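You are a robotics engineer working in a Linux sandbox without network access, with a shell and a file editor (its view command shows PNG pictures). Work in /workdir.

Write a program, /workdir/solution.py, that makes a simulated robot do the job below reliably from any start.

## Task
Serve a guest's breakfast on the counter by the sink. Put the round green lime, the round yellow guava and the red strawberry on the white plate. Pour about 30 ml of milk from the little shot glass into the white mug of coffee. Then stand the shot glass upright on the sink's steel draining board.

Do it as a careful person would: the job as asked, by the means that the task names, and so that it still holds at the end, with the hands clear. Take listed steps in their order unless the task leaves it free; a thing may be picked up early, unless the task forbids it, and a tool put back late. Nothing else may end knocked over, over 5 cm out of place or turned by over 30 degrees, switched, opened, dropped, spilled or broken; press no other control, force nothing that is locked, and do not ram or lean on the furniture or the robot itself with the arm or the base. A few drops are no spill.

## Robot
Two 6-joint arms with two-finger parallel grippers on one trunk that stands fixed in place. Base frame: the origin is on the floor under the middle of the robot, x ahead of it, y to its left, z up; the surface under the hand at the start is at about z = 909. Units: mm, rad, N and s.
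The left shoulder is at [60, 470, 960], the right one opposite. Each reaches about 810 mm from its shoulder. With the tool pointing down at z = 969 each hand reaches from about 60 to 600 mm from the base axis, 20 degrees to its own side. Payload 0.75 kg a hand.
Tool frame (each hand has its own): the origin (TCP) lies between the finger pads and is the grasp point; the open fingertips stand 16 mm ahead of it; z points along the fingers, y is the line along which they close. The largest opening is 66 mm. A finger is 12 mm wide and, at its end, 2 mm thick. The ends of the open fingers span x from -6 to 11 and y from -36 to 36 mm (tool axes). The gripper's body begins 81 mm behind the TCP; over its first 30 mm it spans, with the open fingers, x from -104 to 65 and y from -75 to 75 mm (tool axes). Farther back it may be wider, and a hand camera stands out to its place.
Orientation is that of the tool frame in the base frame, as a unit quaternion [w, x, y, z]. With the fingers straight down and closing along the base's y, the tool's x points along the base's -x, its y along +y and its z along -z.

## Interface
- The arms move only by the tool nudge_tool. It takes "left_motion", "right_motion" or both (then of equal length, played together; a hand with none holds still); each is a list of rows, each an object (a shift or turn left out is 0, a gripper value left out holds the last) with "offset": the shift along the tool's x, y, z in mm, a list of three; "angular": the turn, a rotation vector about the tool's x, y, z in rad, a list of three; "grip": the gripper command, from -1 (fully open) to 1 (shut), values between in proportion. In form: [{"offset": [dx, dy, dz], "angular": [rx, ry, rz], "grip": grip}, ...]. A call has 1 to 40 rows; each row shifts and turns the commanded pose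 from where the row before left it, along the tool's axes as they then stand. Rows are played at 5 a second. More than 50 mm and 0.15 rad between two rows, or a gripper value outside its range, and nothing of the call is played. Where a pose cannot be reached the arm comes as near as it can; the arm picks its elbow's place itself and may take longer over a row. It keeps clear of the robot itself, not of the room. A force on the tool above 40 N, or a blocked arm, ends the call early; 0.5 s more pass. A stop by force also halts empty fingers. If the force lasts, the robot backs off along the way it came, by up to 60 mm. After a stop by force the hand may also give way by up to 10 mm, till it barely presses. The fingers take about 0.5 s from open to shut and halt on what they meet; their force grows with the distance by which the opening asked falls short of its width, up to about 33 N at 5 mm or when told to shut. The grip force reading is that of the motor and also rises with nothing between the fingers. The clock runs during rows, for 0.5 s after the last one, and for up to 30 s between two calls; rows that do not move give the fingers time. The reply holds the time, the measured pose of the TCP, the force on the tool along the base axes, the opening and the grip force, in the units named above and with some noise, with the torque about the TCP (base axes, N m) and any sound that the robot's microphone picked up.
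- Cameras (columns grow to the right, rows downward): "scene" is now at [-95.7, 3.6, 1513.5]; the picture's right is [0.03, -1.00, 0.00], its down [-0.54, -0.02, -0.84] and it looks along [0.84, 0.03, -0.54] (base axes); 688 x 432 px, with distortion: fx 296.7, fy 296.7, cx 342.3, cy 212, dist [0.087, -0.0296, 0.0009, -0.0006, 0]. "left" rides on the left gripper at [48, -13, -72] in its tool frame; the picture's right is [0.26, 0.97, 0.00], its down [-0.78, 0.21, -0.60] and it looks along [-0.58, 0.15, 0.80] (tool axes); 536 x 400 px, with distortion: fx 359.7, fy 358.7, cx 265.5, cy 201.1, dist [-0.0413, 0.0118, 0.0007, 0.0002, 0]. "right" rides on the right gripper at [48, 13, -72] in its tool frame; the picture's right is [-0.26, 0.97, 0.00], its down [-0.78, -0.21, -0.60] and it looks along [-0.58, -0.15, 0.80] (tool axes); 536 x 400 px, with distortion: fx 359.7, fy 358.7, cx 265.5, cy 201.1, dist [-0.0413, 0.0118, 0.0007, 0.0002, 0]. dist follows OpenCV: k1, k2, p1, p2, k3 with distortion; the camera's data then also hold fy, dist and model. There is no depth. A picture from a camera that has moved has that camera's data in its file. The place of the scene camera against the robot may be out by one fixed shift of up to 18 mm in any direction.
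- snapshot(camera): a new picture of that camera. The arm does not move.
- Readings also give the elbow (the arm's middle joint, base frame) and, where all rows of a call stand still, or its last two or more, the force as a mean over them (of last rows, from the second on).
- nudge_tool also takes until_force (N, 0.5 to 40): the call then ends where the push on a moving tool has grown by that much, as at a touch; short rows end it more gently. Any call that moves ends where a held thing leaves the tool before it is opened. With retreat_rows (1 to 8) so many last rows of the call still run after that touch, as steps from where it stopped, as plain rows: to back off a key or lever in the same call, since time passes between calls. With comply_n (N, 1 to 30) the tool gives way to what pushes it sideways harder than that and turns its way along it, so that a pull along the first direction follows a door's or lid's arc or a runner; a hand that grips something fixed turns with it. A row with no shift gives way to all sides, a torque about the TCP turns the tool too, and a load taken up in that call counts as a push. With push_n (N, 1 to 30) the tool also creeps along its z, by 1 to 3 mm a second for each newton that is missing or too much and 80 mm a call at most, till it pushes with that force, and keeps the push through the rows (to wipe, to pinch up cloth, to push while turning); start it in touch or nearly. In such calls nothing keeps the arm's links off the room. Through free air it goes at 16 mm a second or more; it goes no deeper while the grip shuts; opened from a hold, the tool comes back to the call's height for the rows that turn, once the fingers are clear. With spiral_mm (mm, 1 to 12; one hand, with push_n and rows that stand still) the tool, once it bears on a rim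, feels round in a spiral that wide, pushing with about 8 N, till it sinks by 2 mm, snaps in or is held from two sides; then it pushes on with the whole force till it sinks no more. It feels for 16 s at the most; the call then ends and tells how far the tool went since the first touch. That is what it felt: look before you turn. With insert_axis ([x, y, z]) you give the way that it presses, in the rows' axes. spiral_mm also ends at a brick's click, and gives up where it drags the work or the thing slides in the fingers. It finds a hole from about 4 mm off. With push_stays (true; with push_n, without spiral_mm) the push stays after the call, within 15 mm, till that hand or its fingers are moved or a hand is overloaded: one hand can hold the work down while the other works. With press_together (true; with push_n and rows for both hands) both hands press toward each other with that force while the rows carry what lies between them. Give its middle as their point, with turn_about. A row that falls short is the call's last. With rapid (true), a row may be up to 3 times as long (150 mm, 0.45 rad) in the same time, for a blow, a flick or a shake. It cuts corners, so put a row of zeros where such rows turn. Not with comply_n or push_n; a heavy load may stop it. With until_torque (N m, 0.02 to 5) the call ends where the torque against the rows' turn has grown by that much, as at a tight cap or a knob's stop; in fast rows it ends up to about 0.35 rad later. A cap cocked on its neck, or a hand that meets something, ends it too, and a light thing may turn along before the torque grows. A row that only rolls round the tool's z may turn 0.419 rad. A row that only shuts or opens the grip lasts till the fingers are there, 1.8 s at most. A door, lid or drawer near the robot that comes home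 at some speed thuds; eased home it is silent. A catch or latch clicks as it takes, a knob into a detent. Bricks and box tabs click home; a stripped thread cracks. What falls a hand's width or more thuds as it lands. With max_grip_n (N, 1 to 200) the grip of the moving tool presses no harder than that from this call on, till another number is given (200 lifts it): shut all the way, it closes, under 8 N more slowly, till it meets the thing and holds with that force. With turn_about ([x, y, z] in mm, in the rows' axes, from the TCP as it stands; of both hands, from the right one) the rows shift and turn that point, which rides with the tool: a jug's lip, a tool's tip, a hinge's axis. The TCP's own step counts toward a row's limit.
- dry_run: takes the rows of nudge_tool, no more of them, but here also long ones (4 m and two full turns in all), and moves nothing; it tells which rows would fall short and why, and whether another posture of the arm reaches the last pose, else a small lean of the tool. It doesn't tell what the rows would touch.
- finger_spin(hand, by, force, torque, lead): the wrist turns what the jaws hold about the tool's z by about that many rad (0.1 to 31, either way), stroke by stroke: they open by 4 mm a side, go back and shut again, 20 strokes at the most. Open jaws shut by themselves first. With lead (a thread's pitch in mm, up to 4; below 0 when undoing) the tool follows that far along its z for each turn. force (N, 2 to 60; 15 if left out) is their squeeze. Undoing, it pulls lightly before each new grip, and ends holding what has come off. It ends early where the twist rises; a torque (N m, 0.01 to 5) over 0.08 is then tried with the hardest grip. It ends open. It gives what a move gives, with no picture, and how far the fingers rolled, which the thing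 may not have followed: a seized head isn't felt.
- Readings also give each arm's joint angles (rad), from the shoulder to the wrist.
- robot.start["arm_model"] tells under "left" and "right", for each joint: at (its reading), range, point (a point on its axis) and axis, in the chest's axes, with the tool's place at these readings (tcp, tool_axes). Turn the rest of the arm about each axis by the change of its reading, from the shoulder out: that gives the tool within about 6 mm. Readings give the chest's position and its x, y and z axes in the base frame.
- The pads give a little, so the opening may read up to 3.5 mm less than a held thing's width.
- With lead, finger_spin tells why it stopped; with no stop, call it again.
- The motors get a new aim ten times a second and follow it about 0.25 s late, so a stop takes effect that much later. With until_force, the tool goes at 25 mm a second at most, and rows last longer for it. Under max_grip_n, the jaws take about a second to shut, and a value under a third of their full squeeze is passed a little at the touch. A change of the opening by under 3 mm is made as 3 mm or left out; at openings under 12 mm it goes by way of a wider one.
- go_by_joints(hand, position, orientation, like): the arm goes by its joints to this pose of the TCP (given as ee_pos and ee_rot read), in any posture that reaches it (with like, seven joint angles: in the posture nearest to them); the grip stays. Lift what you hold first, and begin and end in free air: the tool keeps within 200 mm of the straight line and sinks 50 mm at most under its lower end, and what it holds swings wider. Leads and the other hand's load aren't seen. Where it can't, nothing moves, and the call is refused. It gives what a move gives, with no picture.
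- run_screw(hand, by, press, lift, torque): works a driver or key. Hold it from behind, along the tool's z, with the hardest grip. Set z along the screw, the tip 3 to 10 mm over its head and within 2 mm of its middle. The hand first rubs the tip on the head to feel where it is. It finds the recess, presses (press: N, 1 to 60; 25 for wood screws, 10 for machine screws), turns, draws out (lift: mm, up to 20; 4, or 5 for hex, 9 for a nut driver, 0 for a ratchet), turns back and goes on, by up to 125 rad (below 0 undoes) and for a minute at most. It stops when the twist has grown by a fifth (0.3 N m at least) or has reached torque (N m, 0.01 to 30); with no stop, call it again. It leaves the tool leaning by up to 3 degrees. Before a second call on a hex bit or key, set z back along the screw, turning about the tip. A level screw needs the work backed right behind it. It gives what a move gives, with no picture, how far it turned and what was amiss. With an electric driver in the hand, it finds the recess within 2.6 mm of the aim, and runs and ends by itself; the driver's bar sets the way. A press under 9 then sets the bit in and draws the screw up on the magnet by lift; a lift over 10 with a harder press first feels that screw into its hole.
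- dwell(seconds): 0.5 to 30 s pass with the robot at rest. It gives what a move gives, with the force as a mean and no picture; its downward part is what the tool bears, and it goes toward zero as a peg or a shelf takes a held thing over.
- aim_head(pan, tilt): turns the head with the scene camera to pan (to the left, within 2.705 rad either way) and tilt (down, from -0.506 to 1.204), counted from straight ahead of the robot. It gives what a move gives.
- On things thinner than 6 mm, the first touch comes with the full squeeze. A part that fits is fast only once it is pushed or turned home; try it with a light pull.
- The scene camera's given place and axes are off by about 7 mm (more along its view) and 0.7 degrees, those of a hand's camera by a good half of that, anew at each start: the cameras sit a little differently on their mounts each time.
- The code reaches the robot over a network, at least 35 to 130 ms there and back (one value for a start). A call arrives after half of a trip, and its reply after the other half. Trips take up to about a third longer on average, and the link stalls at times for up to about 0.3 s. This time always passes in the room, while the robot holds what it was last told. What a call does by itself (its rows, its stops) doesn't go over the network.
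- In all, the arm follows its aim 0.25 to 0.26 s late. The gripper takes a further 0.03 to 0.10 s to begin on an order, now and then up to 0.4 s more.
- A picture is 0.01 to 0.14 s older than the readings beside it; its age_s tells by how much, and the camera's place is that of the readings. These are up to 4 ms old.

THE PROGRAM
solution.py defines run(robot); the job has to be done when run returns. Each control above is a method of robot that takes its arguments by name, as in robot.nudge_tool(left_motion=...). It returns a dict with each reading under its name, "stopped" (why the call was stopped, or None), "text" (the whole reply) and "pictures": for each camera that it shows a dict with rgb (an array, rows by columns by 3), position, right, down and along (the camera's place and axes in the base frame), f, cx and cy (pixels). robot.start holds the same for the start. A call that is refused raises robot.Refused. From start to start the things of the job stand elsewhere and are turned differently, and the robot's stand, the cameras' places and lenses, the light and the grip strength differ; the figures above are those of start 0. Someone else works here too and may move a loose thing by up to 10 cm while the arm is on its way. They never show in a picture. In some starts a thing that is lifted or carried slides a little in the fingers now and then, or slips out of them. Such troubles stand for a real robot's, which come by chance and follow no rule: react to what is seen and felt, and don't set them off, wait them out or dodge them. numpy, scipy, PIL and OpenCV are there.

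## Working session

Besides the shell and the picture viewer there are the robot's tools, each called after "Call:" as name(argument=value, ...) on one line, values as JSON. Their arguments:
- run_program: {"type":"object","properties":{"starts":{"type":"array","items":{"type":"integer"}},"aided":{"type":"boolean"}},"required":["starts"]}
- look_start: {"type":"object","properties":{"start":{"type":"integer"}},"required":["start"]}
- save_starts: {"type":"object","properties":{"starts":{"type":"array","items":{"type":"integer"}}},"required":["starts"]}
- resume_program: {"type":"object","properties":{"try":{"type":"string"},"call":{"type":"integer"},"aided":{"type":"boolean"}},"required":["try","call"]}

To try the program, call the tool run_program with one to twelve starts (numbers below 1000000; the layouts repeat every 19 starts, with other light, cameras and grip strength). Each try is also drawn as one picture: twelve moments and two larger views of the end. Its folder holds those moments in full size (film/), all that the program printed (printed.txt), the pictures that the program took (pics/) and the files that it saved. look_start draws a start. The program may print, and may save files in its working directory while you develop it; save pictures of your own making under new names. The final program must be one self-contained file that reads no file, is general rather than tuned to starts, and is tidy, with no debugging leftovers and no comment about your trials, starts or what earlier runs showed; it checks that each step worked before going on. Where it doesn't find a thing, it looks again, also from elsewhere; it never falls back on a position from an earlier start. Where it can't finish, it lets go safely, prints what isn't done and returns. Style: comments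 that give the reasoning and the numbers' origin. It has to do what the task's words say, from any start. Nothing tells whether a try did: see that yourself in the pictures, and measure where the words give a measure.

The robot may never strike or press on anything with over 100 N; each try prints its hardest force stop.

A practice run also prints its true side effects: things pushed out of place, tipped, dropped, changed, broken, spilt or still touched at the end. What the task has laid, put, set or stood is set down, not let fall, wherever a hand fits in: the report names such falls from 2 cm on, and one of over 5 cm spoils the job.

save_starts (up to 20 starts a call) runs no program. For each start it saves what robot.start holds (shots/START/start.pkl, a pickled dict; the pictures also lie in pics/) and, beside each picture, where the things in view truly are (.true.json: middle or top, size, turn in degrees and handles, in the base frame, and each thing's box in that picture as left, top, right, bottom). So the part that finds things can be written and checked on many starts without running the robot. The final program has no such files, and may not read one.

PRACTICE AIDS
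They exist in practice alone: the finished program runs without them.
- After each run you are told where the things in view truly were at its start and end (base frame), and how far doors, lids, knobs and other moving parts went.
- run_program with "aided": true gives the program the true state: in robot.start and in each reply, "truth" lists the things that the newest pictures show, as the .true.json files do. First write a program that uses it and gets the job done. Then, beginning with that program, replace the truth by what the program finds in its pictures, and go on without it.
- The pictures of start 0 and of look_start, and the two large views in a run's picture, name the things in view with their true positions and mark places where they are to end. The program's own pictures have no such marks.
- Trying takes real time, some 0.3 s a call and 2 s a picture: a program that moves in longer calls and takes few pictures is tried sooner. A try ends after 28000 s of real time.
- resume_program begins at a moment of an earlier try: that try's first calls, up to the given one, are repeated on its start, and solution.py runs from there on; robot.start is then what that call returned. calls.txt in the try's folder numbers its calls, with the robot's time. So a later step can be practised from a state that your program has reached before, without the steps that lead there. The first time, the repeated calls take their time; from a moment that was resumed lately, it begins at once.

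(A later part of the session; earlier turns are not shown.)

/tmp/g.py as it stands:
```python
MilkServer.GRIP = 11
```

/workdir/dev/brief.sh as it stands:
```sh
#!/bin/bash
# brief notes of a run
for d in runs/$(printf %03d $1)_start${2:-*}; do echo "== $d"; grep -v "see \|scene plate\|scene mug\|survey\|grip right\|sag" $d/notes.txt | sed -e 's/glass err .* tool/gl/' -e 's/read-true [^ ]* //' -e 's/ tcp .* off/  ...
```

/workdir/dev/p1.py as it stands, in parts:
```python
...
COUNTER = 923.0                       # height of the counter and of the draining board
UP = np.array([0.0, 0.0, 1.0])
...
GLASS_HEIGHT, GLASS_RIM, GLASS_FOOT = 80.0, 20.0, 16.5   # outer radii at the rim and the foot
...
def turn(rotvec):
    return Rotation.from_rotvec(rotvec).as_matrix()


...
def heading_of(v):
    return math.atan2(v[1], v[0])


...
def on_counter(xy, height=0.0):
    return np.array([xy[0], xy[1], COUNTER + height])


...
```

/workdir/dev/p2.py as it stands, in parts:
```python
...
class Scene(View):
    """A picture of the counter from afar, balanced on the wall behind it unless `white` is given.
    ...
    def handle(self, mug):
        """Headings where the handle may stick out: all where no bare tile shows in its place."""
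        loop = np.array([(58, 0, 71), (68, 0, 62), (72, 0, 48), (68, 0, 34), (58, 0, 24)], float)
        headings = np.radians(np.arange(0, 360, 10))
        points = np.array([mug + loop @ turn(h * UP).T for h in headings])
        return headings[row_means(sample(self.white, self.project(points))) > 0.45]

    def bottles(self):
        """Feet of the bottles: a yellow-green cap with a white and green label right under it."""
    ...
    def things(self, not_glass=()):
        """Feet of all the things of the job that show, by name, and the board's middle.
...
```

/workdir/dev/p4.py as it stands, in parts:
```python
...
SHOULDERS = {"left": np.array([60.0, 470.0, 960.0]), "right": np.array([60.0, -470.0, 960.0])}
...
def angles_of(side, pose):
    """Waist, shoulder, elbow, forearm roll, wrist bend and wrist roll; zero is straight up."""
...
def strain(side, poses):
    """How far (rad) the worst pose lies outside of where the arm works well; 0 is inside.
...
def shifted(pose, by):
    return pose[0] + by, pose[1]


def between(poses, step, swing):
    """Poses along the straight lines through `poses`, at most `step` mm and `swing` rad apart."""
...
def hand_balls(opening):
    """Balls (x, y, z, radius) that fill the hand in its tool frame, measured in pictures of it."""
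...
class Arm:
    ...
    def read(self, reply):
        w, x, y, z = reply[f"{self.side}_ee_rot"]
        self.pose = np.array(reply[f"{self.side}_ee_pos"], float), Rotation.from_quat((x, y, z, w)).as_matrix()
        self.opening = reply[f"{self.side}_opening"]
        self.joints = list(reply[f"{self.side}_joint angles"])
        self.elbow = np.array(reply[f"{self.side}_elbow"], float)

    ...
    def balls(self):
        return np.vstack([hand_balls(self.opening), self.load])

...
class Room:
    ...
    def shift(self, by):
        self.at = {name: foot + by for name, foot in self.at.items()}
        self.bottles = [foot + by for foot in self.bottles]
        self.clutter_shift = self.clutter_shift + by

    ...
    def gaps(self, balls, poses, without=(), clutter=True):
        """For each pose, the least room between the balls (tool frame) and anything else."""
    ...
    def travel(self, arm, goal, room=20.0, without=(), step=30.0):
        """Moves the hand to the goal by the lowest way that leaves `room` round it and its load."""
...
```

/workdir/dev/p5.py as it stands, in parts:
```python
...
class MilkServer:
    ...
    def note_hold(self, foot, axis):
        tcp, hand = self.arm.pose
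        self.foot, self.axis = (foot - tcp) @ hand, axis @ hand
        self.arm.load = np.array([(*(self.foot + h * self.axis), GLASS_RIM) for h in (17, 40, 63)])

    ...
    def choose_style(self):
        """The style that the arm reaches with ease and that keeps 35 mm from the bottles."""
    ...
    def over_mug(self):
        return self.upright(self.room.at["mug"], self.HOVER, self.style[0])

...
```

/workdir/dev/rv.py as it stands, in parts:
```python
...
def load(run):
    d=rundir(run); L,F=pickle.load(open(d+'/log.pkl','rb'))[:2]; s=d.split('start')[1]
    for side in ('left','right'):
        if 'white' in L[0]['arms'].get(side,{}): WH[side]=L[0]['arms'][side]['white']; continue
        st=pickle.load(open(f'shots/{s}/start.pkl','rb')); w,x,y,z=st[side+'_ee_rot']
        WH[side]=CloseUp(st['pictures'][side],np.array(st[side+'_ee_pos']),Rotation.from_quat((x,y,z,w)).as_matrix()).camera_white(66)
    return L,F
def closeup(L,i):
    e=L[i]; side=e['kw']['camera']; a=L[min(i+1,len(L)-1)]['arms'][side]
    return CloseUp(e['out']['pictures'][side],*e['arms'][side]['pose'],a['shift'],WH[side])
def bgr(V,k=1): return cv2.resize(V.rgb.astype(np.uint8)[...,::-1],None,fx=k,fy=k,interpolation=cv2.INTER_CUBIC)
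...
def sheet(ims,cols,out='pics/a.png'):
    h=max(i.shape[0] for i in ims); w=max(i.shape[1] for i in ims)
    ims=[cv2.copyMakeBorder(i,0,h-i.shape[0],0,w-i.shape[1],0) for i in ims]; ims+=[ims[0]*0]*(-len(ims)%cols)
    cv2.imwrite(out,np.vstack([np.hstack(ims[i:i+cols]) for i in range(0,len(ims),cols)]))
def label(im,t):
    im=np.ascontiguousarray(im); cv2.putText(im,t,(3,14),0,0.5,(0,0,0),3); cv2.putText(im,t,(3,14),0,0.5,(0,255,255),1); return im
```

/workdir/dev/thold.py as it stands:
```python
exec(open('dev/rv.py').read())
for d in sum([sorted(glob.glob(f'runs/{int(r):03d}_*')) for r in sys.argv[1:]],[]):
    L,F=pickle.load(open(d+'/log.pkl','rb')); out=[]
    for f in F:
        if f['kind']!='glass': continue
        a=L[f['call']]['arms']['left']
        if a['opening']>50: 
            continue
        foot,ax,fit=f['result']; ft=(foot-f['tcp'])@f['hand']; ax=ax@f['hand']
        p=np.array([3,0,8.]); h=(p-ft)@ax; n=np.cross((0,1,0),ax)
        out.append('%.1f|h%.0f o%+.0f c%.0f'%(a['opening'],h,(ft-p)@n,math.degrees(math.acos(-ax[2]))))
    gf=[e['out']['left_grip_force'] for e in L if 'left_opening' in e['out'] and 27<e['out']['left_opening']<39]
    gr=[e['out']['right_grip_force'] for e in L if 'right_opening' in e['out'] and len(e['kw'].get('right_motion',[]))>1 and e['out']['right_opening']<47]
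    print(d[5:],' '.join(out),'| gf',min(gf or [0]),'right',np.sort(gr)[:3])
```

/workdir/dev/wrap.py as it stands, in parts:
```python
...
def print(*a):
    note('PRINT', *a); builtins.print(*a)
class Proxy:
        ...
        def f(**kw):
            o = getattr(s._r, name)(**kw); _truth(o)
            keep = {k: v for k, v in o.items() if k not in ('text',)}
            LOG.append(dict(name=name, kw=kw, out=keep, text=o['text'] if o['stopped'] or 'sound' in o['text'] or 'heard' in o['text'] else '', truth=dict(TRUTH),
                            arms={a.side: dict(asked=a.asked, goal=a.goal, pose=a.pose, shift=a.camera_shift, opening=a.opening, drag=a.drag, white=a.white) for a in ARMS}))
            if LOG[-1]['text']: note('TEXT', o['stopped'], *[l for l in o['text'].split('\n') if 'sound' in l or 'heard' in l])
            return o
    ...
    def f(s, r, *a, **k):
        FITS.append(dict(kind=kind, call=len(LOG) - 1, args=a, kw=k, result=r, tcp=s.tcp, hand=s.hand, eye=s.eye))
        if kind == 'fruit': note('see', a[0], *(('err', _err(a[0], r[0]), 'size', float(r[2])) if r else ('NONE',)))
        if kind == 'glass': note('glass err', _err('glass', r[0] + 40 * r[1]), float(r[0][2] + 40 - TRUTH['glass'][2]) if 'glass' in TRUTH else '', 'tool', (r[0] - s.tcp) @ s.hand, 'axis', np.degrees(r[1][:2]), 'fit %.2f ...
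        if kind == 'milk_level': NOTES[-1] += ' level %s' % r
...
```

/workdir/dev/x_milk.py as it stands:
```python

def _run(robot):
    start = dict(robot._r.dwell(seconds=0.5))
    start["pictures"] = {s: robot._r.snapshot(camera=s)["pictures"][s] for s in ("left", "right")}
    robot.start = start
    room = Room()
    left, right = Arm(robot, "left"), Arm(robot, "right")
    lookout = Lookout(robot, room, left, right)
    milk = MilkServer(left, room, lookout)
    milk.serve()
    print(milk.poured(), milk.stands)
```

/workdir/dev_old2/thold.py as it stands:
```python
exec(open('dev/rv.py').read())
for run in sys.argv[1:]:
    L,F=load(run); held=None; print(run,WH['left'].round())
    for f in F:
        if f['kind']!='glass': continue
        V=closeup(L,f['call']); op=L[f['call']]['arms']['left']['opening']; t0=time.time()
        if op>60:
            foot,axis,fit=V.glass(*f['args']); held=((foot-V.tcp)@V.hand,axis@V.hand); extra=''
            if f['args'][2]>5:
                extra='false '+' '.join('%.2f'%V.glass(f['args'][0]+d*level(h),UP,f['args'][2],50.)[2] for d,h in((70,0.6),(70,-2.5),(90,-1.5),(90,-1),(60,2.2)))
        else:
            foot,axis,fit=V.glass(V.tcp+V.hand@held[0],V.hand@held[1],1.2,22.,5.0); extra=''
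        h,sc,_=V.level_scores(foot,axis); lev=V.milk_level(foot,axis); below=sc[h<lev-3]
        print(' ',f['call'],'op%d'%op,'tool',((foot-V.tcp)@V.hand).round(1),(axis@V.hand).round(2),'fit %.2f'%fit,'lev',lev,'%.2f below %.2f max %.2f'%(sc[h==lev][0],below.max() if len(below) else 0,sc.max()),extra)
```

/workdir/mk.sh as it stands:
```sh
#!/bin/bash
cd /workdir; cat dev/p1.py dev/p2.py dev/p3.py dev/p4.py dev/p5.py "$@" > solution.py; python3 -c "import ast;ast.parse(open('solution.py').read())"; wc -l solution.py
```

```bash
cd /workdir && ls runs | tail -5; python3 dev/thold.py 26 27 28 29; for r in 26 27 28 29; do dev/brief.sh $r | grep -v "grip left"; done
```

```text
025_start44
026_start36
027_start37
028_start36
029_start37
026_start36 33.9|h40 o-4 c42 33.6|h40 o-4 c40 33.3|h39 o-5 c43 32.6|h37 o-4 c37 32.6|h36 o-6 c34 32.6|h50 o-5 c36 32.6|h50 o-5 c35 33.0|h44 o-4 c44 33.0|h41 o-8 c36 33.0|h43 o-4 c44 33.0|h43 o-4 c44 33.0|h44 o-3 c43 33.0|h44 o-3 c43 33.0|h44 o-3 c43 33.0|h44 o-4 c42 33.0|h45 o-3 c43 | gf 26.5 right []
027_start37 33.3|h44 o-2 c44 33.3|h44 o-2 c43 33.3|h44 o-2 c43 33.2|h43 o-2 c41 33.2|h43 o-2 c41 33.0|h43 o-1 c38 33.0|h43 o-3 c36 | gf 31.6 right []
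028_start36 36.8|h51 o-5 c41 36.8|h51 o-5 c41 36.8|h51 o-5 c41 36.8|h51 o-5 c41 36.8|h52 o-5 c43 35.5|h40 o-3 c42 35.5|h40 o-2 c42 35.5|h40 o-2 c43 35.2|h38 o-4 c41 35.2|h38 o-4 c42 35.2|h40 o-1 c43 35.2|h41 o-1 c42 35.2|h38 o-4 c39 | gf 8.7 right []
029_start37 33.8|h45 o-3 c43 34.9|h49 o-6 c45 34.9|h61 o-8 c33 35.0|h59 o-8 c30 35.0|h59 o-8 c30 33.7|h46 o-5 c44 33.7|h46 o-4 c43 33.7|h46 o-5 c43 33.7|h46 o-5 c43 33.5|h44 o-7 c42 | gf 8.5 right []
== runs/026_start36
  6 gl [7.0,-24.1,143.3] axis [-0.2,-2.6] fit 0.66 tilt 0 level 69.5
  8 gl [16.5,3.2,86.7] axis [-0.8,-3.6] fit 0.64 tilt 0 level 69.5
 15 gl [33.1,-0.5,32.7] axis [-1.9,-4.8] fit 0.56 tilt 0 level 67.25
 22 gl [39.0,-0.7,45.2] axis [-1.0,-4.1] fit 0.57 tilt 0 level 70.0
 26 gl [32.8,0.2,34.9] axis [-0.2,-3.3] fit 0.57 tilt 0 level 65.25
 28 gl [32.8,1.4,34.7] axis [-2.4,-3.0] fit 0.62 tilt 2 level 75.75
 30 gl [32.1,0.7,35.8] axis [-3.7,-2.8] fit 0.59 tilt 2 level 76.5
 32 gl [33.1,-0.5,33.6] axis [-1.1,2.3] fit 0.55 tilt 6 level 75.0
 36 LIP along -1.7 across -12.7 up 30.0 tilt read 77.7 true 71
 38 tip -27.9 1 5.0 tilt 75.0 mug err [-0.3,11.7]
 39 gl [29.1,0.2,34.9] axis [-6.9,2.0] fit 0.45 tilt 9
 39 gl [27.8,0.0,35.0] axis [-10.1,4.1] fit 0.49 tilt 9
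 39 PRINT Trying again with the glass: the milk's level is in doubt.
 43 gl [36.5,0.4,45.9] axis [-7.6,-3.8] fit 0.45 tilt 8
 43 gl [36.0,0.6,46.5] axis [-8.6,-4.3] fit 0.46 tilt 8
 60 gl [2.8,-3.5,114.9] axis [-0.8,-3.6] fit 0.64 tilt 0 level 39.0
 65 gl [-11.6,-7.3,161.4] axis [-0.6,-2.6] fit 0.62 tilt 0 level 39.25
 67 gl [21.3,5.5,85.8] axis [-0.6,-3.7] fit 0.61 tilt 0 level 39.5
 74 gl [35.6,1.0,37.6] axis [-1.0,-4.9] fit 0.54 tilt 0 level 39.0
 76 gl [36.6,1.9,36.8] axis [0.4,-3.4] fit 0.49 tilt 3
 76 gl [33.9,1.6,36.8] axis [-7.7,-6.4] fit 0.53 tilt 3 level 56.5
 78 gl [35.3,1.9,36.1] axis [0.6,-3.8] fit 0.51 tilt 3
 78 gl [35.4,1.8,36.0] axis [0.7,-3.7] fit 0.51 tilt 3 level 39.5
 80 gl [35.2,2.2,38.2] axis [-2.8,-1.9] fit 0.55 tilt 5 level 39.0
 84 LIP along 0.5 across -14.9 up 30.2 tilt read 81.4 true 77
 86 tip -27.8 1 5.0 tilt 81.0 mug err [2.0,12.6]
 87 gl [34.8,2.2,38.1] axis [-2.7,-2.3] fit 0.54 tilt 4
 87 gl [34.8,2.2,38.2] axis [-2.8,-2.2] fit 0.54 tilt 4 level 28.25
 90 gl [35.7,0.4,38.3] axis [-2.8,0.5] fit 0.54 tilt 5
 90 gl [35.7,1.6,38.5] axis [-2.4,-2.3] fit 0.51 tilt 5 level 29.5
101 gl [13.3,0.7,116.2] axis [0.3,-0.8] fit 0.53 tilt 0 level 27.75
101 PRINT 30.7 True
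== runs/027_start37
  6 gl [-9.0,-3.8,167.0] axis [0.6,1.6] fit 0.60 tilt 0 level 69.5
  8 gl [21.8,0.9,89.4] axis [1.2,1.7] fit 0.66 tilt 0 level 69.5
 10 gl [33.8,3.3,39.3] axis [-0.1,2.0] fit 0.67 tilt 0 level 69.5
 12 gl [34.4,0.7,38.5] axis [-0.7,1.3] fit 0.58 tilt 2 level 69.5
 14 gl [34.6,1.1,38.3] axis [-1.9,0.5] fit 0.66 tilt 3 level 70.25
 17 gl [34.3,0.7,38.6] axis [-0.8,0.6] fit 0.65 tilt 3 level 69.5
 21 LIP along -1.1 across 0.4 up 28.9 tilt read 75.1 true 73
 23 tip -44.9 1 5.0 tilt 74.2 mug err [4.3,0.3]
 24 gl [32.2,0.4,39.6] axis [-2.9,2.1] fit 0.68 tilt 3 level 35.75
 31 gl [32.6,0.3,39.1] axis [-3.2,2.5] fit 0.68 tilt 4 level 36.0
 35 LIP along -0.4 across -0.9 up 26.7 tilt read 78.1 true 76
 37 tip -44.9 1 5.0 tilt 77.4 mug err [4.3,0.3]
 38 gl [30.2,-0.0,41.3] axis [-4.8,4.7] fit 0.61 tilt 6 level 30.75
 41 gl [30.7,-0.3,41.5] axis [-2.2,1.3] fit 0.60 tilt 1 level 29.75
 52 gl [-1.2,-2.0,115.5] axis [1.0,0.9] fit 0.65 tilt 0 level 29.25
 52 PRINT 30.6 True
== runs/028_start36
  6 gl [0.4,-23.7,150.5] axis [0.4,-2.6] fit 0.65 tilt 0 level 69.25
  8 gl [18.2,3.9,85.0] axis [-0.5,-3.3] fit 0.62 tilt 0 level 69.5
 15 gl [38.0,2.5,40.8] axis [-2.4,-5.6] fit 0.53 tilt 0 level 69.75
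 17 gl [40.4,3.3,43.1] axis [-1.8,-4.4] fit 0.58 tilt 0 level 72.0
 19 gl [40.5,3.4,42.9] axis [-1.5,-4.4] fit 0.52 tilt 0
 19 gl [40.6,3.4,42.8] axis [-1.5,-4.4] fit 0.52 tilt 0 level 71.0
 19 PRINT Trying again with the glass: the left hand has no free way.
 23 gl [40.4,3.3,43.2] axis [-2.3,-4.3] fit 0.51 tilt 1
 23 gl [41.8,3.2,42.5] axis [-1.0,-3.7] fit 0.52 tilt 1 level 72.25
 33 gl [12.6,-2.5,117.0] axis [-0.6,-3.3] fit 0.68 tilt 0 level 69.5
 38 gl [-7.3,-8.2,157.5] axis [-0.4,-3.1] fit 0.67 tilt 0 level 76.75
 40 gl [18.9,5.5,86.2] axis [-0.8,-3.7] fit 0.62 tilt 0 level 69.5
 47 gl [32.7,1.3,36.8] axis [-2.0,-3.4] fit 0.54 tilt 0 level 69.75
 49 gl [31.9,2.4,36.4] axis [-1.3,-4.8] fit 0.56 tilt 1 level 69.75
 51 gl [31.4,2.2,36.0] axis [-1.3,-3.8] fit 0.58 tilt 1 level 69.75
 53 gl [31.4,1.5,36.2] axis [-2.4,-1.0] fit 0.66 tilt 2 level 70.0
 57 LIP along -7.3 across -15.7 up 31.1 tilt read 76.3 true 73
 59 tip -27.4 1 5.0 tilt 74.2 mug err [7.4,14.3]
 60 gl [31.0,1.0,33.6] axis [-4.3,-1.5] fit 0.58 tilt 2 level 34.25
 62 gl [31.3,1.0,33.4] axis [-3.3,-1.9] fit 0.58 tilt 2 level 34.0
 66 LIP along -4.5 across -16.1 up 27.3 tilt read 78.6 true 76
 68 tip -27.4 1 5.0 tilt 76.4 mug err [7.4,14.3]
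 69 gl [31.1,1.8,36.6] axis [-2.2,-1.9] fit 0.59 tilt 2 level 30.5
 72 gl [30.8,1.3,37.5] axis [-3.2,-2.2] fit 0.54 tilt 2
 72 gl [30.3,1.1,34.5] axis [-5.9,-1.4] fit 0.55 tilt 2 level 31.0
 82 gl [9.9,3.1,114.6] axis [-1.6,-4.7] fit 0.61 tilt 0 level 31.0
 82 PRINT 29.6 True
== runs/029_start37
  6 gl [-9.1,-3.7,166.1] axis [0.7,1.5] fit 0.59 tilt 0 level 69.5
  8 gl [21.3,-0.2,89.5] axis [0.7,1.9] fit 0.67 tilt 0 level 69.5
 10 gl [34.3,2.7,39.6] axis [-0.2,1.8] fit 0.66 tilt 0 level 69.75
 12 gl [36.6,-0.2,38.6] axis [-0.1,2.1] fit 0.62 tilt 0 level 69.75
 14 gl [41.7,-1.9,38.3] axis [1.7,1.0] fit 0.37 tilt 12
 14 gl [42.2,-2.9,54.7] axis [-4.9,11.5] fit 0.53 tilt 12 level 73.75
 14 PRINT Trying again with the glass: it does not sit in the fingers as it was taken.
 18 gl [39.5,-2.8,54.7] axis [-1.4,3.7] fit 0.49 tilt 2
 18 gl [39.6,-2.8,54.6] axis [-1.4,3.7] fit 0.49 tilt 2 level 70.25
 35 gl [3.9,-2.7,127.6] axis [1.9,1.5] fit 0.60 tilt 0 level 69.5
 40 gl [-0.6,-1.8,158.9] axis [0.8,1.3] fit 0.56 tilt 0 level 69.25
 42 gl [19.5,-0.1,86.6] axis [-0.7,2.7] fit 0.67 tilt 0 level 69.5
 44 gl [34.2,1.5,39.7] axis [-0.1,1.7] fit 0.67 tilt 0 level 69.75
 46 gl [38.6,-0.3,37.8] axis [-0.1,1.9] fit 0.65 tilt 0 level 70.75
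 48 gl [37.7,-0.3,38.8] axis [-0.2,2.1] fit 0.65 tilt 0 level 69.5
 51 gl [37.8,-0.1,38.4] axis [-0.4,2.1] fit 0.68 tilt 1 level 69.75
 55 LIP along -2.0 across -2.2 up 25.1 tilt read 74.9 true 74
 57 tip -54.8 1 5.0 tilt 74.2 mug err [5.1,2.1]
 58 gl [37.6,-0.2,38.3] axis [0.0,1.8] fit 0.66 tilt 0 level 33.25
 61 gl [37.7,-0.2,36.1] axis [-2.6,1.8] fit 0.56 tilt 5 level 32.25
 71 gl [15.3,-0.7,113.9] axis [-1.5,0.3] fit 0.65 tilt 0 level 32.75
 71 PRINT 28.4 True
```

```bash
cd /workdir && cat > /tmp/a.py <<'E'
exec(open('dev/rv.py').read()); np.set_printoptions(linewidth=200,suppress=True,precision=2)
L,F=load('28.36'); e=L[18]; a=e['arms']['left']; T=e['truth']
class A: pass
arm=A(); arm.side='left'; arm.shoulder=SHOULDERS['left']; arm.goal=a['goal']; arm.pose=a['pose']; arm.opening=a['opening']
arm.heading_to=lambda p:heading_of(p-arm.shoulder); arm.balls=lambda:np.vstack([hand_balls(arm.opening),arm.load]); arm.move=lambda *p,**k:print('move',[q[0] for q in p])
room=Room(); S=Scene(L[3]['out']['pictures']['scene']); th=S.things(); room.at=th; room.bottles=S.bottles(); room.handle=S.handle(th['mug']); room.shift(on_counter(T['mug'])+(7,14,0)-th['mug']); del room.at['glass']
print(room.at,room.bottles,np.degrees(room.handle))
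m=MilkServer(arm,room,None); f=[f for f in F if f['call']==16][0]; m.note_hold(*f['result'][:2]); m.foot=(f['result'][0]-f['tcp'])@f['hand']; m.axis=f['result'][1]@f['hand']; arm.load=np.array([(*(m.foot + h * m.axis), GLASS_RIM) for h in (17, 40, 63)])
m.plumb_error=(UP-f['result'][1])@f['hand']; m.height_error=COUNTER-f['result'][0][2]
m.style=m.choose_style(); g=m.over_mug(); print(m.style,g[0],arm.goal[0])
for p in between([arm.goal,shifted(arm.goal,(g[0][2]-arm.goal[0][2])*UP),g],15,.15): print(p[0],room.gaps(arm.balls(),[p],(),False),strain('left',[p]),angles_of('left',p))
room.travel(arm,g,room=15.)
E
python3 /tmp/a.py; echo "MilkServer.GRIP = 32" > /tmp/g.py && ./mk.sh dev/wrap.py dev/x_milk.py /tmp/g.py
```

```text
{'board': array([623.5 , 350.01, 923.  ]), 'plate': array([533.29, -46.86, 923.  ]), 'mug': array([561.66, 210.01, 923.  ]), 'lime': array([511.67, -22.55, 923.  ]), 'guava': array([552.06, -54.77, 923.  ]), 'strawberry': array([511.8 , -64.73, 923.  ])} [array([714.5 , 181.51, 923.  ]), array([714.5 , 258.01, 923.  ])] [ 50.  60.  80.  90. 100. 180. 190. 200. 210. 220. 340.]
(np.float64(-0.47814318925359334), 1, np.float64(0.08726646259971647)) [ 558.89  208.53 1099.1 ] [ 499.47   98.06 1005.64]
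[ 499.47   98.06 1018.99] [37.3] 0.0 [-0.95  0.95  0.54  0.78  1.58 -1.47]
[ 499.47   98.06 1032.35] [38.34] 0.0 [-0.95  0.96  0.48  0.78  1.62 -1.43]
[ 499.47   98.06 1045.7 ] [38.4] 0.0 [-0.95  0.98  0.4   0.79  1.66 -1.39]
[ 499.47   98.06 1059.05] [40.48] 0.04960390952669419 [-0.95  1.01  0.3   0.79  1.71 -1.34]
[ 499.47   98.06 1072.4 ] [45.27] 0.217044941360735 [-0.95  1.07  0.13  0.81  1.78 -1.26]
[ 499.47   98.06 1085.75] [52.25] 0.35 [-0.95  1.12  0.    0.82  1.84 -1.2 ]
[ 499.47   98.06 1099.1 ] [60.85] 0.35 [-0.95  1.1   0.    0.83  1.85 -1.18]
[ 506.07  110.33 1099.1 ] [51.96] 0.0 [-0.92  0.91  0.35  0.77  1.65 -1.2 ]
[ 512.68  122.61 1099.1 ] [44.85] 0.0 [-0.89  0.76  0.61  0.73  1.47 -1.18]
[ 519.28  134.88 1099.1 ] [40.] 0.0 [-0.85  0.66  0.78  0.69  1.32 -1.1 ]
[ 525.88  147.15 1099.1 ] [35.06] 0.0 [-0.8   0.58  0.9   0.64  1.18 -1.  ]
[ 532.48  159.43 1099.1 ] [28.79] 0.0 [-0.75  0.52  1.    0.56  1.06 -0.87]
[ 539.08  171.7  1099.1 ] [26.02] 0.0 [-0.69  0.47  1.07  0.47  0.95 -0.7 ]
[ 545.68  183.98 1099.1 ] [25.96] 0.0 [-0.62  0.44  1.12  0.34  0.86 -0.5 ]
[ 552.28  196.25 1099.1 ] [25.95] 0.0 [-0.55  0.42  1.15  0.17  0.81 -0.26]
[ 558.89  208.53 1099.1 ] [25.95] 0.0 [-0.48  0.41  1.16 -0.01  0.79 -0.  ]
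1664 solution.pyTraceback (most recent call last):
  File "/tmp/a.py", line 12, in <module>
    room.travel(arm,g,room=15.)
    ~~~~~~~~~~~^^^^^^^^^^^^^^^^
  File "<string>", line 437, in travel
Trouble: the left hand has no free way
```

Call:
resume_program(try="025_start44", call=69, aided=true)

```text
start 44: the program ran to its end; ended at 221 s after 123 calls; force stops 0; side effects: mug tipped; spilled 13 ml or g; mug was pushed out of place; something was spilt; picture: runs/030_start44/film.png
truly, at the start (base frame, mm): strawberry middle [449.0, -466.0, 937.0], turned 76.0 degrees; side plate top [440.0, -200.0, 931.0], turned -90.0 degrees; guava middle [455.0, -370.0, 946.0], turned -88.0 degrees; lime middle [383.0, -389.0, 944.0], turned 27.0 degrees; shot glass middle [383.0, 10.0, 963.0], turned -47.0 degrees; coffee mug middle [511.0, -47.0, 967.0], turned 1.0 degrees; draining board top [510.0, 235.0, 923.0], turned -90.0 degrees; side plate middle [440.0, -200.0, 935.0], turned -90.0 degrees; small plate dial middle [572.0, -255.0, 974.0], turned to 0.0 degrees (shut 0.0, open 240.0); large plate dial middle [572.0, -465.0, 974.0], turned to 0.0 degrees (shut 0.0, open 240.0); lid middle [605.0, 147.0, 1158.0], turned -115.0 degrees
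truly, at the end (base frame, mm): strawberry middle [422.0, -215.0, 945.0], turned 53.0 degrees; side plate top [440.0, -200.0, 931.0], turned -90.0 degrees; guava middle [469.0, -215.0, 954.0], turned -87.0 degrees; lime middle [433.0, -162.0, 952.0], turned 37.0 degrees; shot glass middle [509.0, 235.0, 963.0], turned -1.0 degrees; coffee mug middle [551.0, -68.0, 964.0], turned 27.0 degrees; draining board top [510.0, 235.0, 923.0], turned -90.0 degrees; water bottle middle [605.0, 147.0, 1043.0], turned -115.0 degrees; lid middle [605.0, 147.0, 1158.0], turned -115.0 degrees; water bottle middle [612.0, 72.0, 1043.0], turned -85.0 degrees; lid middle [612.0, 72.0, 1158.0], turned -85.0 degrees; large plate dial middle [572.0, -465.0, 974.0], turned to 0.0 degrees (shut 0.0, open 240.0); sponge middle [450.0, -690.0, 939.0]; side plate middle [440.0, -200.0, 935.0], turned -90.0 degrees; coffee jug middle [757.0, 48.0, 1013.0], turned -128.0 degrees; small plate dial middle [572.0, -255.0, 974.0], turned to 0.0 degrees (shut 0.0, open 240.0)
truly, parts that move: small plate dial turns from 0 (shut) to 240 (open) degrees: 0 at the start, 0 to 0 on the way, 0 at the end; large plate dial turns from 0 (shut) to 240 (open) degrees: 0 at the start, 0 to 0 on the way, 0 at the end
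Trying again with the glass: it does not sit in the fingers as it was taken.
Trying again with the glass: it is not where it was.
Trying again with the glass: it does not sit in the fingers as it was taken.
Trying again with the glass: it is not where it was.
Trying again with the glass: the mug does not show.
Trying again with the glass: the mug does not show.
0.0 True
```

Call:
resume_program(try="025_start44", call=69, aided=true)

```text
start 44: the program ran to its end; ended at 138 s after 42 calls; force stops 0; side effects: none; picture: runs/031_start44/film.png
truly, at the start (base frame, mm): strawberry middle [449.0, -466.0, 937.0], turned 76.0 degrees; side plate top [440.0, -200.0, 931.0], turned -90.0 degrees; guava middle [455.0, -370.0, 946.0], turned -88.0 degrees; lime middle [383.0, -389.0, 944.0], turned 27.0 degrees; shot glass middle [383.0, 10.0, 963.0], turned -47.0 degrees; coffee mug middle [511.0, -47.0, 967.0], turned 1.0 degrees; draining board top [510.0, 235.0, 923.0], turned -90.0 degrees; side plate middle [440.0, -200.0, 935.0], turned -90.0 degrees; small plate dial middle [572.0, -255.0, 974.0], turned to 0.0 degrees (shut 0.0, open 240.0); large plate dial middle [572.0, -465.0, 974.0], turned to 0.0 degrees (shut 0.0, open 240.0); lid middle [605.0, 147.0, 1158.0], turned -115.0 degrees
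truly, at the end (base frame, mm): strawberry middle [422.0, -215.0, 945.0], turned 53.0 degrees; side plate top [440.0, -200.0, 931.0], turned -90.0 degrees; guava middle [469.0, -215.0, 954.0], turned -87.0 degrees; lime middle [433.0, -162.0, 952.0], turned 37.0 degrees; shot glass middle [508.0, 239.0, 963.0], turned -19.0 degrees; coffee mug middle [511.0, -47.0, 967.0], turned 1.0 degrees; draining board top [510.0, 235.0, 923.0], turned -90.0 degrees; water bottle middle [605.0, 147.0, 1043.0], turned -115.0 degrees; lid middle [605.0, 147.0, 1158.0], turned -115.0 degrees; water bottle middle [612.0, 72.0, 1043.0], turned -85.0 degrees; lid middle [612.0, 72.0, 1158.0], turned -85.0 degrees; large plate dial middle [572.0, -465.0, 974.0], turned to 0.0 degrees (shut 0.0, open 240.0); sponge middle [450.0, -690.0, 939.0]; side plate middle [440.0, -200.0, 935.0], turned -90.0 degrees; coffee jug middle [757.0, 48.0, 1013.0], turned -128.0 degrees; small plate dial middle [572.0, -255.0, 974.0], turned to 0.0 degrees (shut 0.0, open 240.0)
truly, parts that move: small plate dial turns from 0 (shut) to 240 (open) degrees: 0 at the start, 0 to 0 on the way, 0 at the end; large plate dial turns from 0 (shut) to 240 (open) degrees: 0 at the start, 0 to 0 on the way, 0 at the end; coffee maker lid turns from 0 (shut) to 88 (open) degrees: -0 at the start, -0 to -0 on the way, -0 at the end
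29.73448344471396 True
```

```bash
cd /workdir && python3 dev/thold.py 30 31; for r in 30 31; do dev/brief.sh $r | grep -v "grip left"; done
```

```text
030_start44 35.1|h41 o+1 c45 35.9|h45 o-1 c48 35.9|h60 o-2 c49 35.5|h56 o-3 c46 35.5|h70 o+0 c46 33.1|h42 o+0 c45 33.1|h42 o-0 c46 33.1|h46 o-0 c48 33.1|h10 o+7 c11 33.1|h47 o-2 c48 33.1|h63 o-4 c50 33.1|h44 o-0 c45 33.1|h44 o-4 c45 33.1|h43 o-1 c45 33.1|h44 o-0 c48 | gf 31.2 right []
031_start44 35.5|h45 o-1 c45 35.5|h45 o-1 c45 35.5|h45 o-1 c45 35.1|h45 o-1 c46 35.1|h46 o-1 c45 | gf 31.2 right []
== runs/030_start44
  6 gl [-0.3,-0.4,169.7] axis [1.3,-1.1] fit 0.60 tilt 0 level 69.5
  8 gl [16.7,3.2,82.3] axis [-1.0,0.3] fit 0.57 tilt 0 level 69.25
 15 gl [32.1,0.5,37.8] axis [-0.4,-0.6] fit 0.66 tilt 0 level 69.75
 17 gl [31.4,0.6,38.1] axis [-0.1,-0.4] fit 0.63 tilt 0 level 69.75
 19 gl [36.6,-2.6,37.1] axis [3.8,-1.4] fit 0.43 tilt 2
 19 gl [49.6,-1.2,45.3] axis [3.4,-3.1] fit 0.51 tilt 2 level 61.25
 19 PRINT Trying again with the glass: it does not sit in the fingers as it was taken.
 23 gl [45.3,-2.5,44.9] axis [-0.6,2.4] fit 0.46 tilt 5
 23 gl [52.8,-2.7,56.6] axis [-0.7,2.8] fit 0.50 tilt 5
 36 gl [32.5,-3.4,123.7] axis [0.5,-2.5] fit 0.47 tilt 0
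 36 PRINT Trying again with the glass: it is not where it was.
 43 gl [2.2,-6.6,171.1] axis [1.4,-0.4] fit 0.59 tilt 0 level 69.5
 45 gl [17.7,3.7,85.6] axis [-0.1,-1.8] fit 0.60 tilt 0 level 69.5
 47 gl [32.3,0.8,38.2] axis [-0.3,-0.5] fit 0.66 tilt 0 level 69.75
 49 gl [32.7,0.9,37.6] axis [-0.3,-0.5] fit 0.65 tilt 0 level 69.75
 51 gl [32.8,0.6,37.2] axis [-0.1,-1.4] fit 0.66 tilt 1 level 69.5
 51 MOVED mug [492.0,-47.0,967.0] [534.0,-77.0,964.0]
 54 gl [37.4,1.4,39.0] axis [1.2,-2.7] fit 0.33 tilt 19
 54 gl [-2.4,-0.2,19.1] axis [-21.2,24.0] fit 0.47 tilt 19
 54 PRINT Trying again with the glass: it does not sit in the fingers as it was taken.
 58 gl [39.0,0.6,38.2] axis [0.8,-3.7] fit 0.33 tilt 19
 58 gl [54.0,0.4,44.6] axis [3.1,-4.8] fit 0.42 tilt 19
 65 gl [5.3,-3.3,110.3] axis [0.1,-1.8] fit 0.43 tilt 0
 65 PRINT Trying again with the glass: it is not where it was.
 75 PRINT Trying again with the glass: the mug does not show.
 85 PRINT Trying again with the glass: the mug does not show.
 92 gl [10.8,-2.2,158.1] axis [0.6,-2.9] fit 0.57 tilt 0 level 68.25
 94 gl [19.8,0.5,87.2] axis [0.4,-1.9] fit 0.51 tilt 0 level 68.25
101 gl [23.4,0.3,42.2] axis [0.2,-0.9] fit 0.55 tilt 0 level 67.25
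104 gl [34.0,0.1,38.7] axis [-0.0,-0.5] fit 0.52 tilt 0 level 67.5
106 gl [34.1,0.2,38.8] axis [-0.2,-0.5] fit 0.55 tilt 0
106 gl [37.3,0.5,36.4] axis [-0.3,-0.3] fit 0.54 tilt 0 level 67.5
108 gl [34.6,1.0,37.8] axis [-0.4,-1.5] fit 0.56 tilt 0 level 67.5
111 gl [35.7,-0.3,37.3] axis [3.0,-1.7] fit 0.56 tilt 1 level 67.0
120 gl [14.4,-2.5,115.7] axis [-1.1,0.3] fit 0.65 tilt 0 level 67.5
120 PRINT 0.0 True
== runs/031_start44
  6 gl [-1.7,-1.1,170.2] axis [1.3,-0.8] fit 0.60 tilt 0 level 69.5
  8 gl [17.6,2.5,82.7] axis [-1.0,0.7] fit 0.60 tilt 0 level 69.5
 11 gl [35.8,1.5,39.2] axis [-0.4,-0.6] fit 0.59 tilt 0 level 69.75
 13 gl [35.8,0.4,39.4] axis [-0.7,-0.9] fit 0.58 tilt 0 level 69.5
 15 gl [36.0,0.1,39.3] axis [-0.1,-1.3] fit 0.61 tilt 1 level 70.5
 19 gl [35.7,0.5,38.6] axis [-0.4,-0.9] fit 0.63 tilt 0 level 70.5
 23 LIP along 3.0 across -2.1 up 29.2 tilt read 73.5 true 76
 25 tip -49.8 1 -5.0 tilt 74.2 mug err [1.9,4.6]
 26 gl [35.6,0.8,39.1] axis [-0.3,-1.7] fit 0.55 tilt 1 level 30.75
 29 gl [35.8,0.2,39.7] axis [0.1,-1.3] fit 0.58 tilt 1 level 31.0
 39 gl [11.9,-2.2,117.0] axis [1.2,0.3] fit 0.59 tilt 0 level 30.75
 39 PRINT 29.7 True
```

```bash
cd /workdir && cat > /tmp/a.py <<'E'
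exec(open('dev/rv.py').read()); np.set_printoptions(linewidth=200,suppress=True,precision=1)
L,F=load('30.44')
for i in list(range(15,24))+list(range(46,58)):
    e=L[i]; o=e['out']; a=e['arms']['left']
    if 'left_opening' in o: print(i+1,e['name'],len(e['kw'].get('left_motion',[])),'t',o['t'],'open',o['left_opening'],'gf',o['left_grip_force'],'tcp',np.array(o['left_ee_pos']),'goal',a['goal'][0],'F',o['left_ft_force'],e['truth'].get('glass'),e['truth'].get('tilt'),e['truth']['mug'])
a=L[50]['arms']['left']; p,h=a['asked']
for r in L[51]['kw']['left_motion']:
    p=p+h@r['offset']; h=h@turn(r['angular']); print(p,np.degrees([heading_of(h[:,2]),math.asin(-h[2,2])]),np.degrees(angles_of('left',(p,h))))
ims=[label(bgr(closeup(L,i),0.85),f'{i+1}') for i in (18,22,35,50,53,57,64)]
sheet(ims,4)
E
python3 /tmp/a.py; grep survey runs/030*/notes.txt
```

```text
16 nudge_tool 1 t 101.2 open 35.1 gf 32.1 tcp [385.7  15.9 968.6] goal [385.4  15.6 972.3] F [6.6, -10.1, 0.4] [383.  10. 963.] 0 [492.  -47.3 967. ]
18 nudge_tool 4 t 103.1 open 35.9 gf 31.2 tcp [385.1  16.2 997. ] goal [385.4  15.6 997.3] F [2.6, -3.5, -7.7] [381.  10. 964.] 2 [492.  -47.3 967. ]
20 nudge_tool 1 t 104.4 open 35.5 gf 32.2 tcp [ 381.8   19.4 1005.9] goal [ 381.8   18.3 1007.4] F [11.0, -15.1, -0.6] [379.  11. 973.] 4 [492.  -47.3 967. ]
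21 nudge_tool 2 t 105.4 open 35.5 gf 31.7 tcp [ 386.5   13.7 1028.8] goal [ 388.2   13.4 1031.7] F [-2.1, 0.2, -9.2] [384.   6. 996.] 5 [492.  -47.3 967. ]
22 nudge_tool 1 t 106.3 open 35.5 gf 31.8 tcp [ 386.8   14.  1029.6] goal [ 388.2   13.4 1031.7] F [-0.8, 1.4, -9.7] [385.   6. 997.] 5 [492.  -47.3 967. ]
24 nudge_tool 2 t 107.7 open 35.5 gf 32.1 tcp [ 387.4   13.4 1014.4] goal [ 388.2   13.4 1018.7] F [0.5, -2.1, 6.0] [385.   6. 981.] 4 [492.  -47.3 967. ]
48 nudge_tool 1 t 136.4 open 33.1 gf 31.5 tcp [390.1   7.1 969.4] goal [390.1   8.4 970.8] F [-7.6, 8.0, 0.5] [387.   2. 963.] 0 [492.  -47.3 967. ]
50 nudge_tool 4 t 138.2 open 33.1 gf 32.9 tcp [389.9  10.4 993.3] goal [390.1   8.4 995.8] F [-0.6, -0.4, -10.4] [386.   6. 987.] 1 [492.  -47.3 967. ]
52 nudge_tool 28 t 145.0 open 33.1 gf 31.9 tcp [ 491.5  -43.6 1075.6] goal [ 493.1  -42.5 1082.4] F [-20.5, 24.6, -12.7] [ 486.  -47. 1036.] 19 [534.1 -76.6 964. ]
53 nudge_tool 1 t 145.8 open 33.1 gf 32.1 tcp [ 494.2  -42.3 1081.5] goal [ 493.1  -42.5 1082.4] F [-21.5, 23.9, -11.9] [ 489.  -46. 1042.] 19 [534.1 -76.6 964. ]
55 nudge_tool 1 t 147.2 open 33.1 gf 32.1 tcp [ 493.5  -42.5 1085.8] goal [ 493.1  -42.5 1092.4] F [-21.5, 24.2, -12.7] [ 488.  -46. 1046.] 19 [534.1 -76.6 964. ]
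56 nudge_tool 8 t 149.5 open 33.1 gf 32.2 tcp [ 390.5    6.7 1090.2] goal [ 390.2    7.3 1092.4] F [12.8, -16.8, 5.1] [ 385.    4. 1050.] 19 [534.1 -76.6 964. ]
57 nudge_tool 5 t 151.1 open 33.1 gf 32.1 tcp [ 390.1    7.8 1009.3] goal [ 390.2    7.3 1014.4] F [1.6, -0.9, 5.5] [384.   4. 969.] 19 [534.1 -76.6 964. ]
[ 390.9    9.  1035.1] [-54.2  41.8] [-54.4  24.5  79.    0.2  28.4  -0.3]
[ 390.6    9.3 1042.9] [-54.2  41.8] [-54.4  24.1  78.1   0.2  29.7  -0.3]
[ 390.3    9.7 1050.8] [-54.2  41.8] [-54.4  23.7  77.1   0.2  31.1  -0.3]
[ 390.1   10.1 1058.7] [-54.2  41.8] [-54.4  23.3  76.    0.2  32.5  -0.3]
[ 389.8   10.5 1066.6] [-54.2  41.8] [-54.4  23.   75.    0.2  33.9  -0.3]
[ 389.5   10.8 1074.5] [-54.2  41.8] [-54.4  22.7  73.8   0.2  35.3  -0.3]
[ 389.3   11.2 1082.4] [-54.2  41.8] [-54.4  22.5  72.7   0.2  36.7  -0.3]
[ 389.    11.6 1090.2] [-54.2  41.8] [-54.4  22.3  71.5   0.2  38.1  -0.3]
[ 388.7   12.  1098.1] [-54.2  41.8] [-54.4  22.1  70.2   0.2  39.6  -0.2]
[ 388.4   12.4 1106. ] [-54.2  41.8] [-54.4  22.   68.9   0.2  41.   -0.2]
[ 388.2   12.7 1113.8] [-54.2  41.8] [-54.4  21.9  67.5   0.2  42.5  -0.2]
[ 398.3    4.4 1088.1] [-53.9  44.4] [-54.   25.7  65.7   0.1  43.   -0.1]
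[ 404.8    1.3 1088.1] [-53.7  44.4] [-53.7  27.   63.8  -0.   43.6  -0. ]
[ 411.2   -1.8 1088.1] [-53.4  44.4] [-53.3  28.4  61.8  -0.1  44.2   0.1]
[ 417.6   -5.  1088.1] [-53.1  44.4] [-53.   29.7  59.8  -0.2  44.9   0.1]
[ 424.    -8.1 1088.1] [-52.9  44.4] [-52.7  31.1  57.7  -0.2  45.6   0.2]
[ 430.4  -11.2 1088.1] [-52.6  44.4] [-52.3  32.5  55.5  -0.3  46.3   0.2]
[ 436.8  -14.3 1088.1] [-52.3  44.4] [-52.   34.   53.3  -0.3  47.1   0.2]
[ 443.2  -17.4 1088.1] [-52.1  44.4] [-51.7  35.5  50.9  -0.3  48.    0.2]
[ 449.6  -20.5 1088. ] [-51.8  44.4] [-51.5  37.1  48.4  -0.3  48.9   0.2]
[ 456.   -23.6 1088. ] [-51.5  44.4] [-51.2  38.7  45.7  -0.3  49.9   0.2]
[ 462.4  -26.7 1088. ] [-51.3  44.3] [-50.9  40.4  42.9  -0.3  51.    0.2]
[ 468.8  -29.8 1088. ] [-51.   44.3] [-50.6  42.2  39.9  -0.3  52.2   0.2]
[ 475.2  -32.9 1088. ] [-50.7  44.3] [-50.4  44.1  36.6  -0.3  53.6   0.1]
[ 481.6  -36.  1088. ] [-50.5  44.3] [-50.1  46.2  33.1  -0.3  55.1   0.1]
[ 487.9  -39.  1087.9] [-50.2  44.3] [-49.9  48.5  29.1  -0.3  56.8  -0. ]
[ 494.3  -42.1 1087.9] [-49.9  44.3] [-49.6  51.1  24.4  -0.3  58.8  -0.1]
[ 494.3  -42.1 1087.9] [-49.9  44.3] [-49.6  51.1  24.4  -0.3  58.8  -0.1]
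  4 survey bo [-2,7] pl [-7,8] mu [0,7] gl [1,6] li [-5,5] gu [-5,7] st [-8,7]
 41 survey bo [1,6] pl [-4,6] mu [2,6] gl [4,5] li [-3,3] gu [-2,5] st [-5,5]
 75 survey bo [2,3] pl [-2,3] gl [4,1] li [-1,0] gu [-1,2] st [-3,2]
 85 survey bo [2,3] pl [-3,3] gl [4,1] li [-1,0] gu [-2,2] st [-3,1]
 90 survey bo [2,3] pl [-3,3] mu [76,-12] gl [4,1] li [-2,-1] gu [-1,2] st [-3,2]
```

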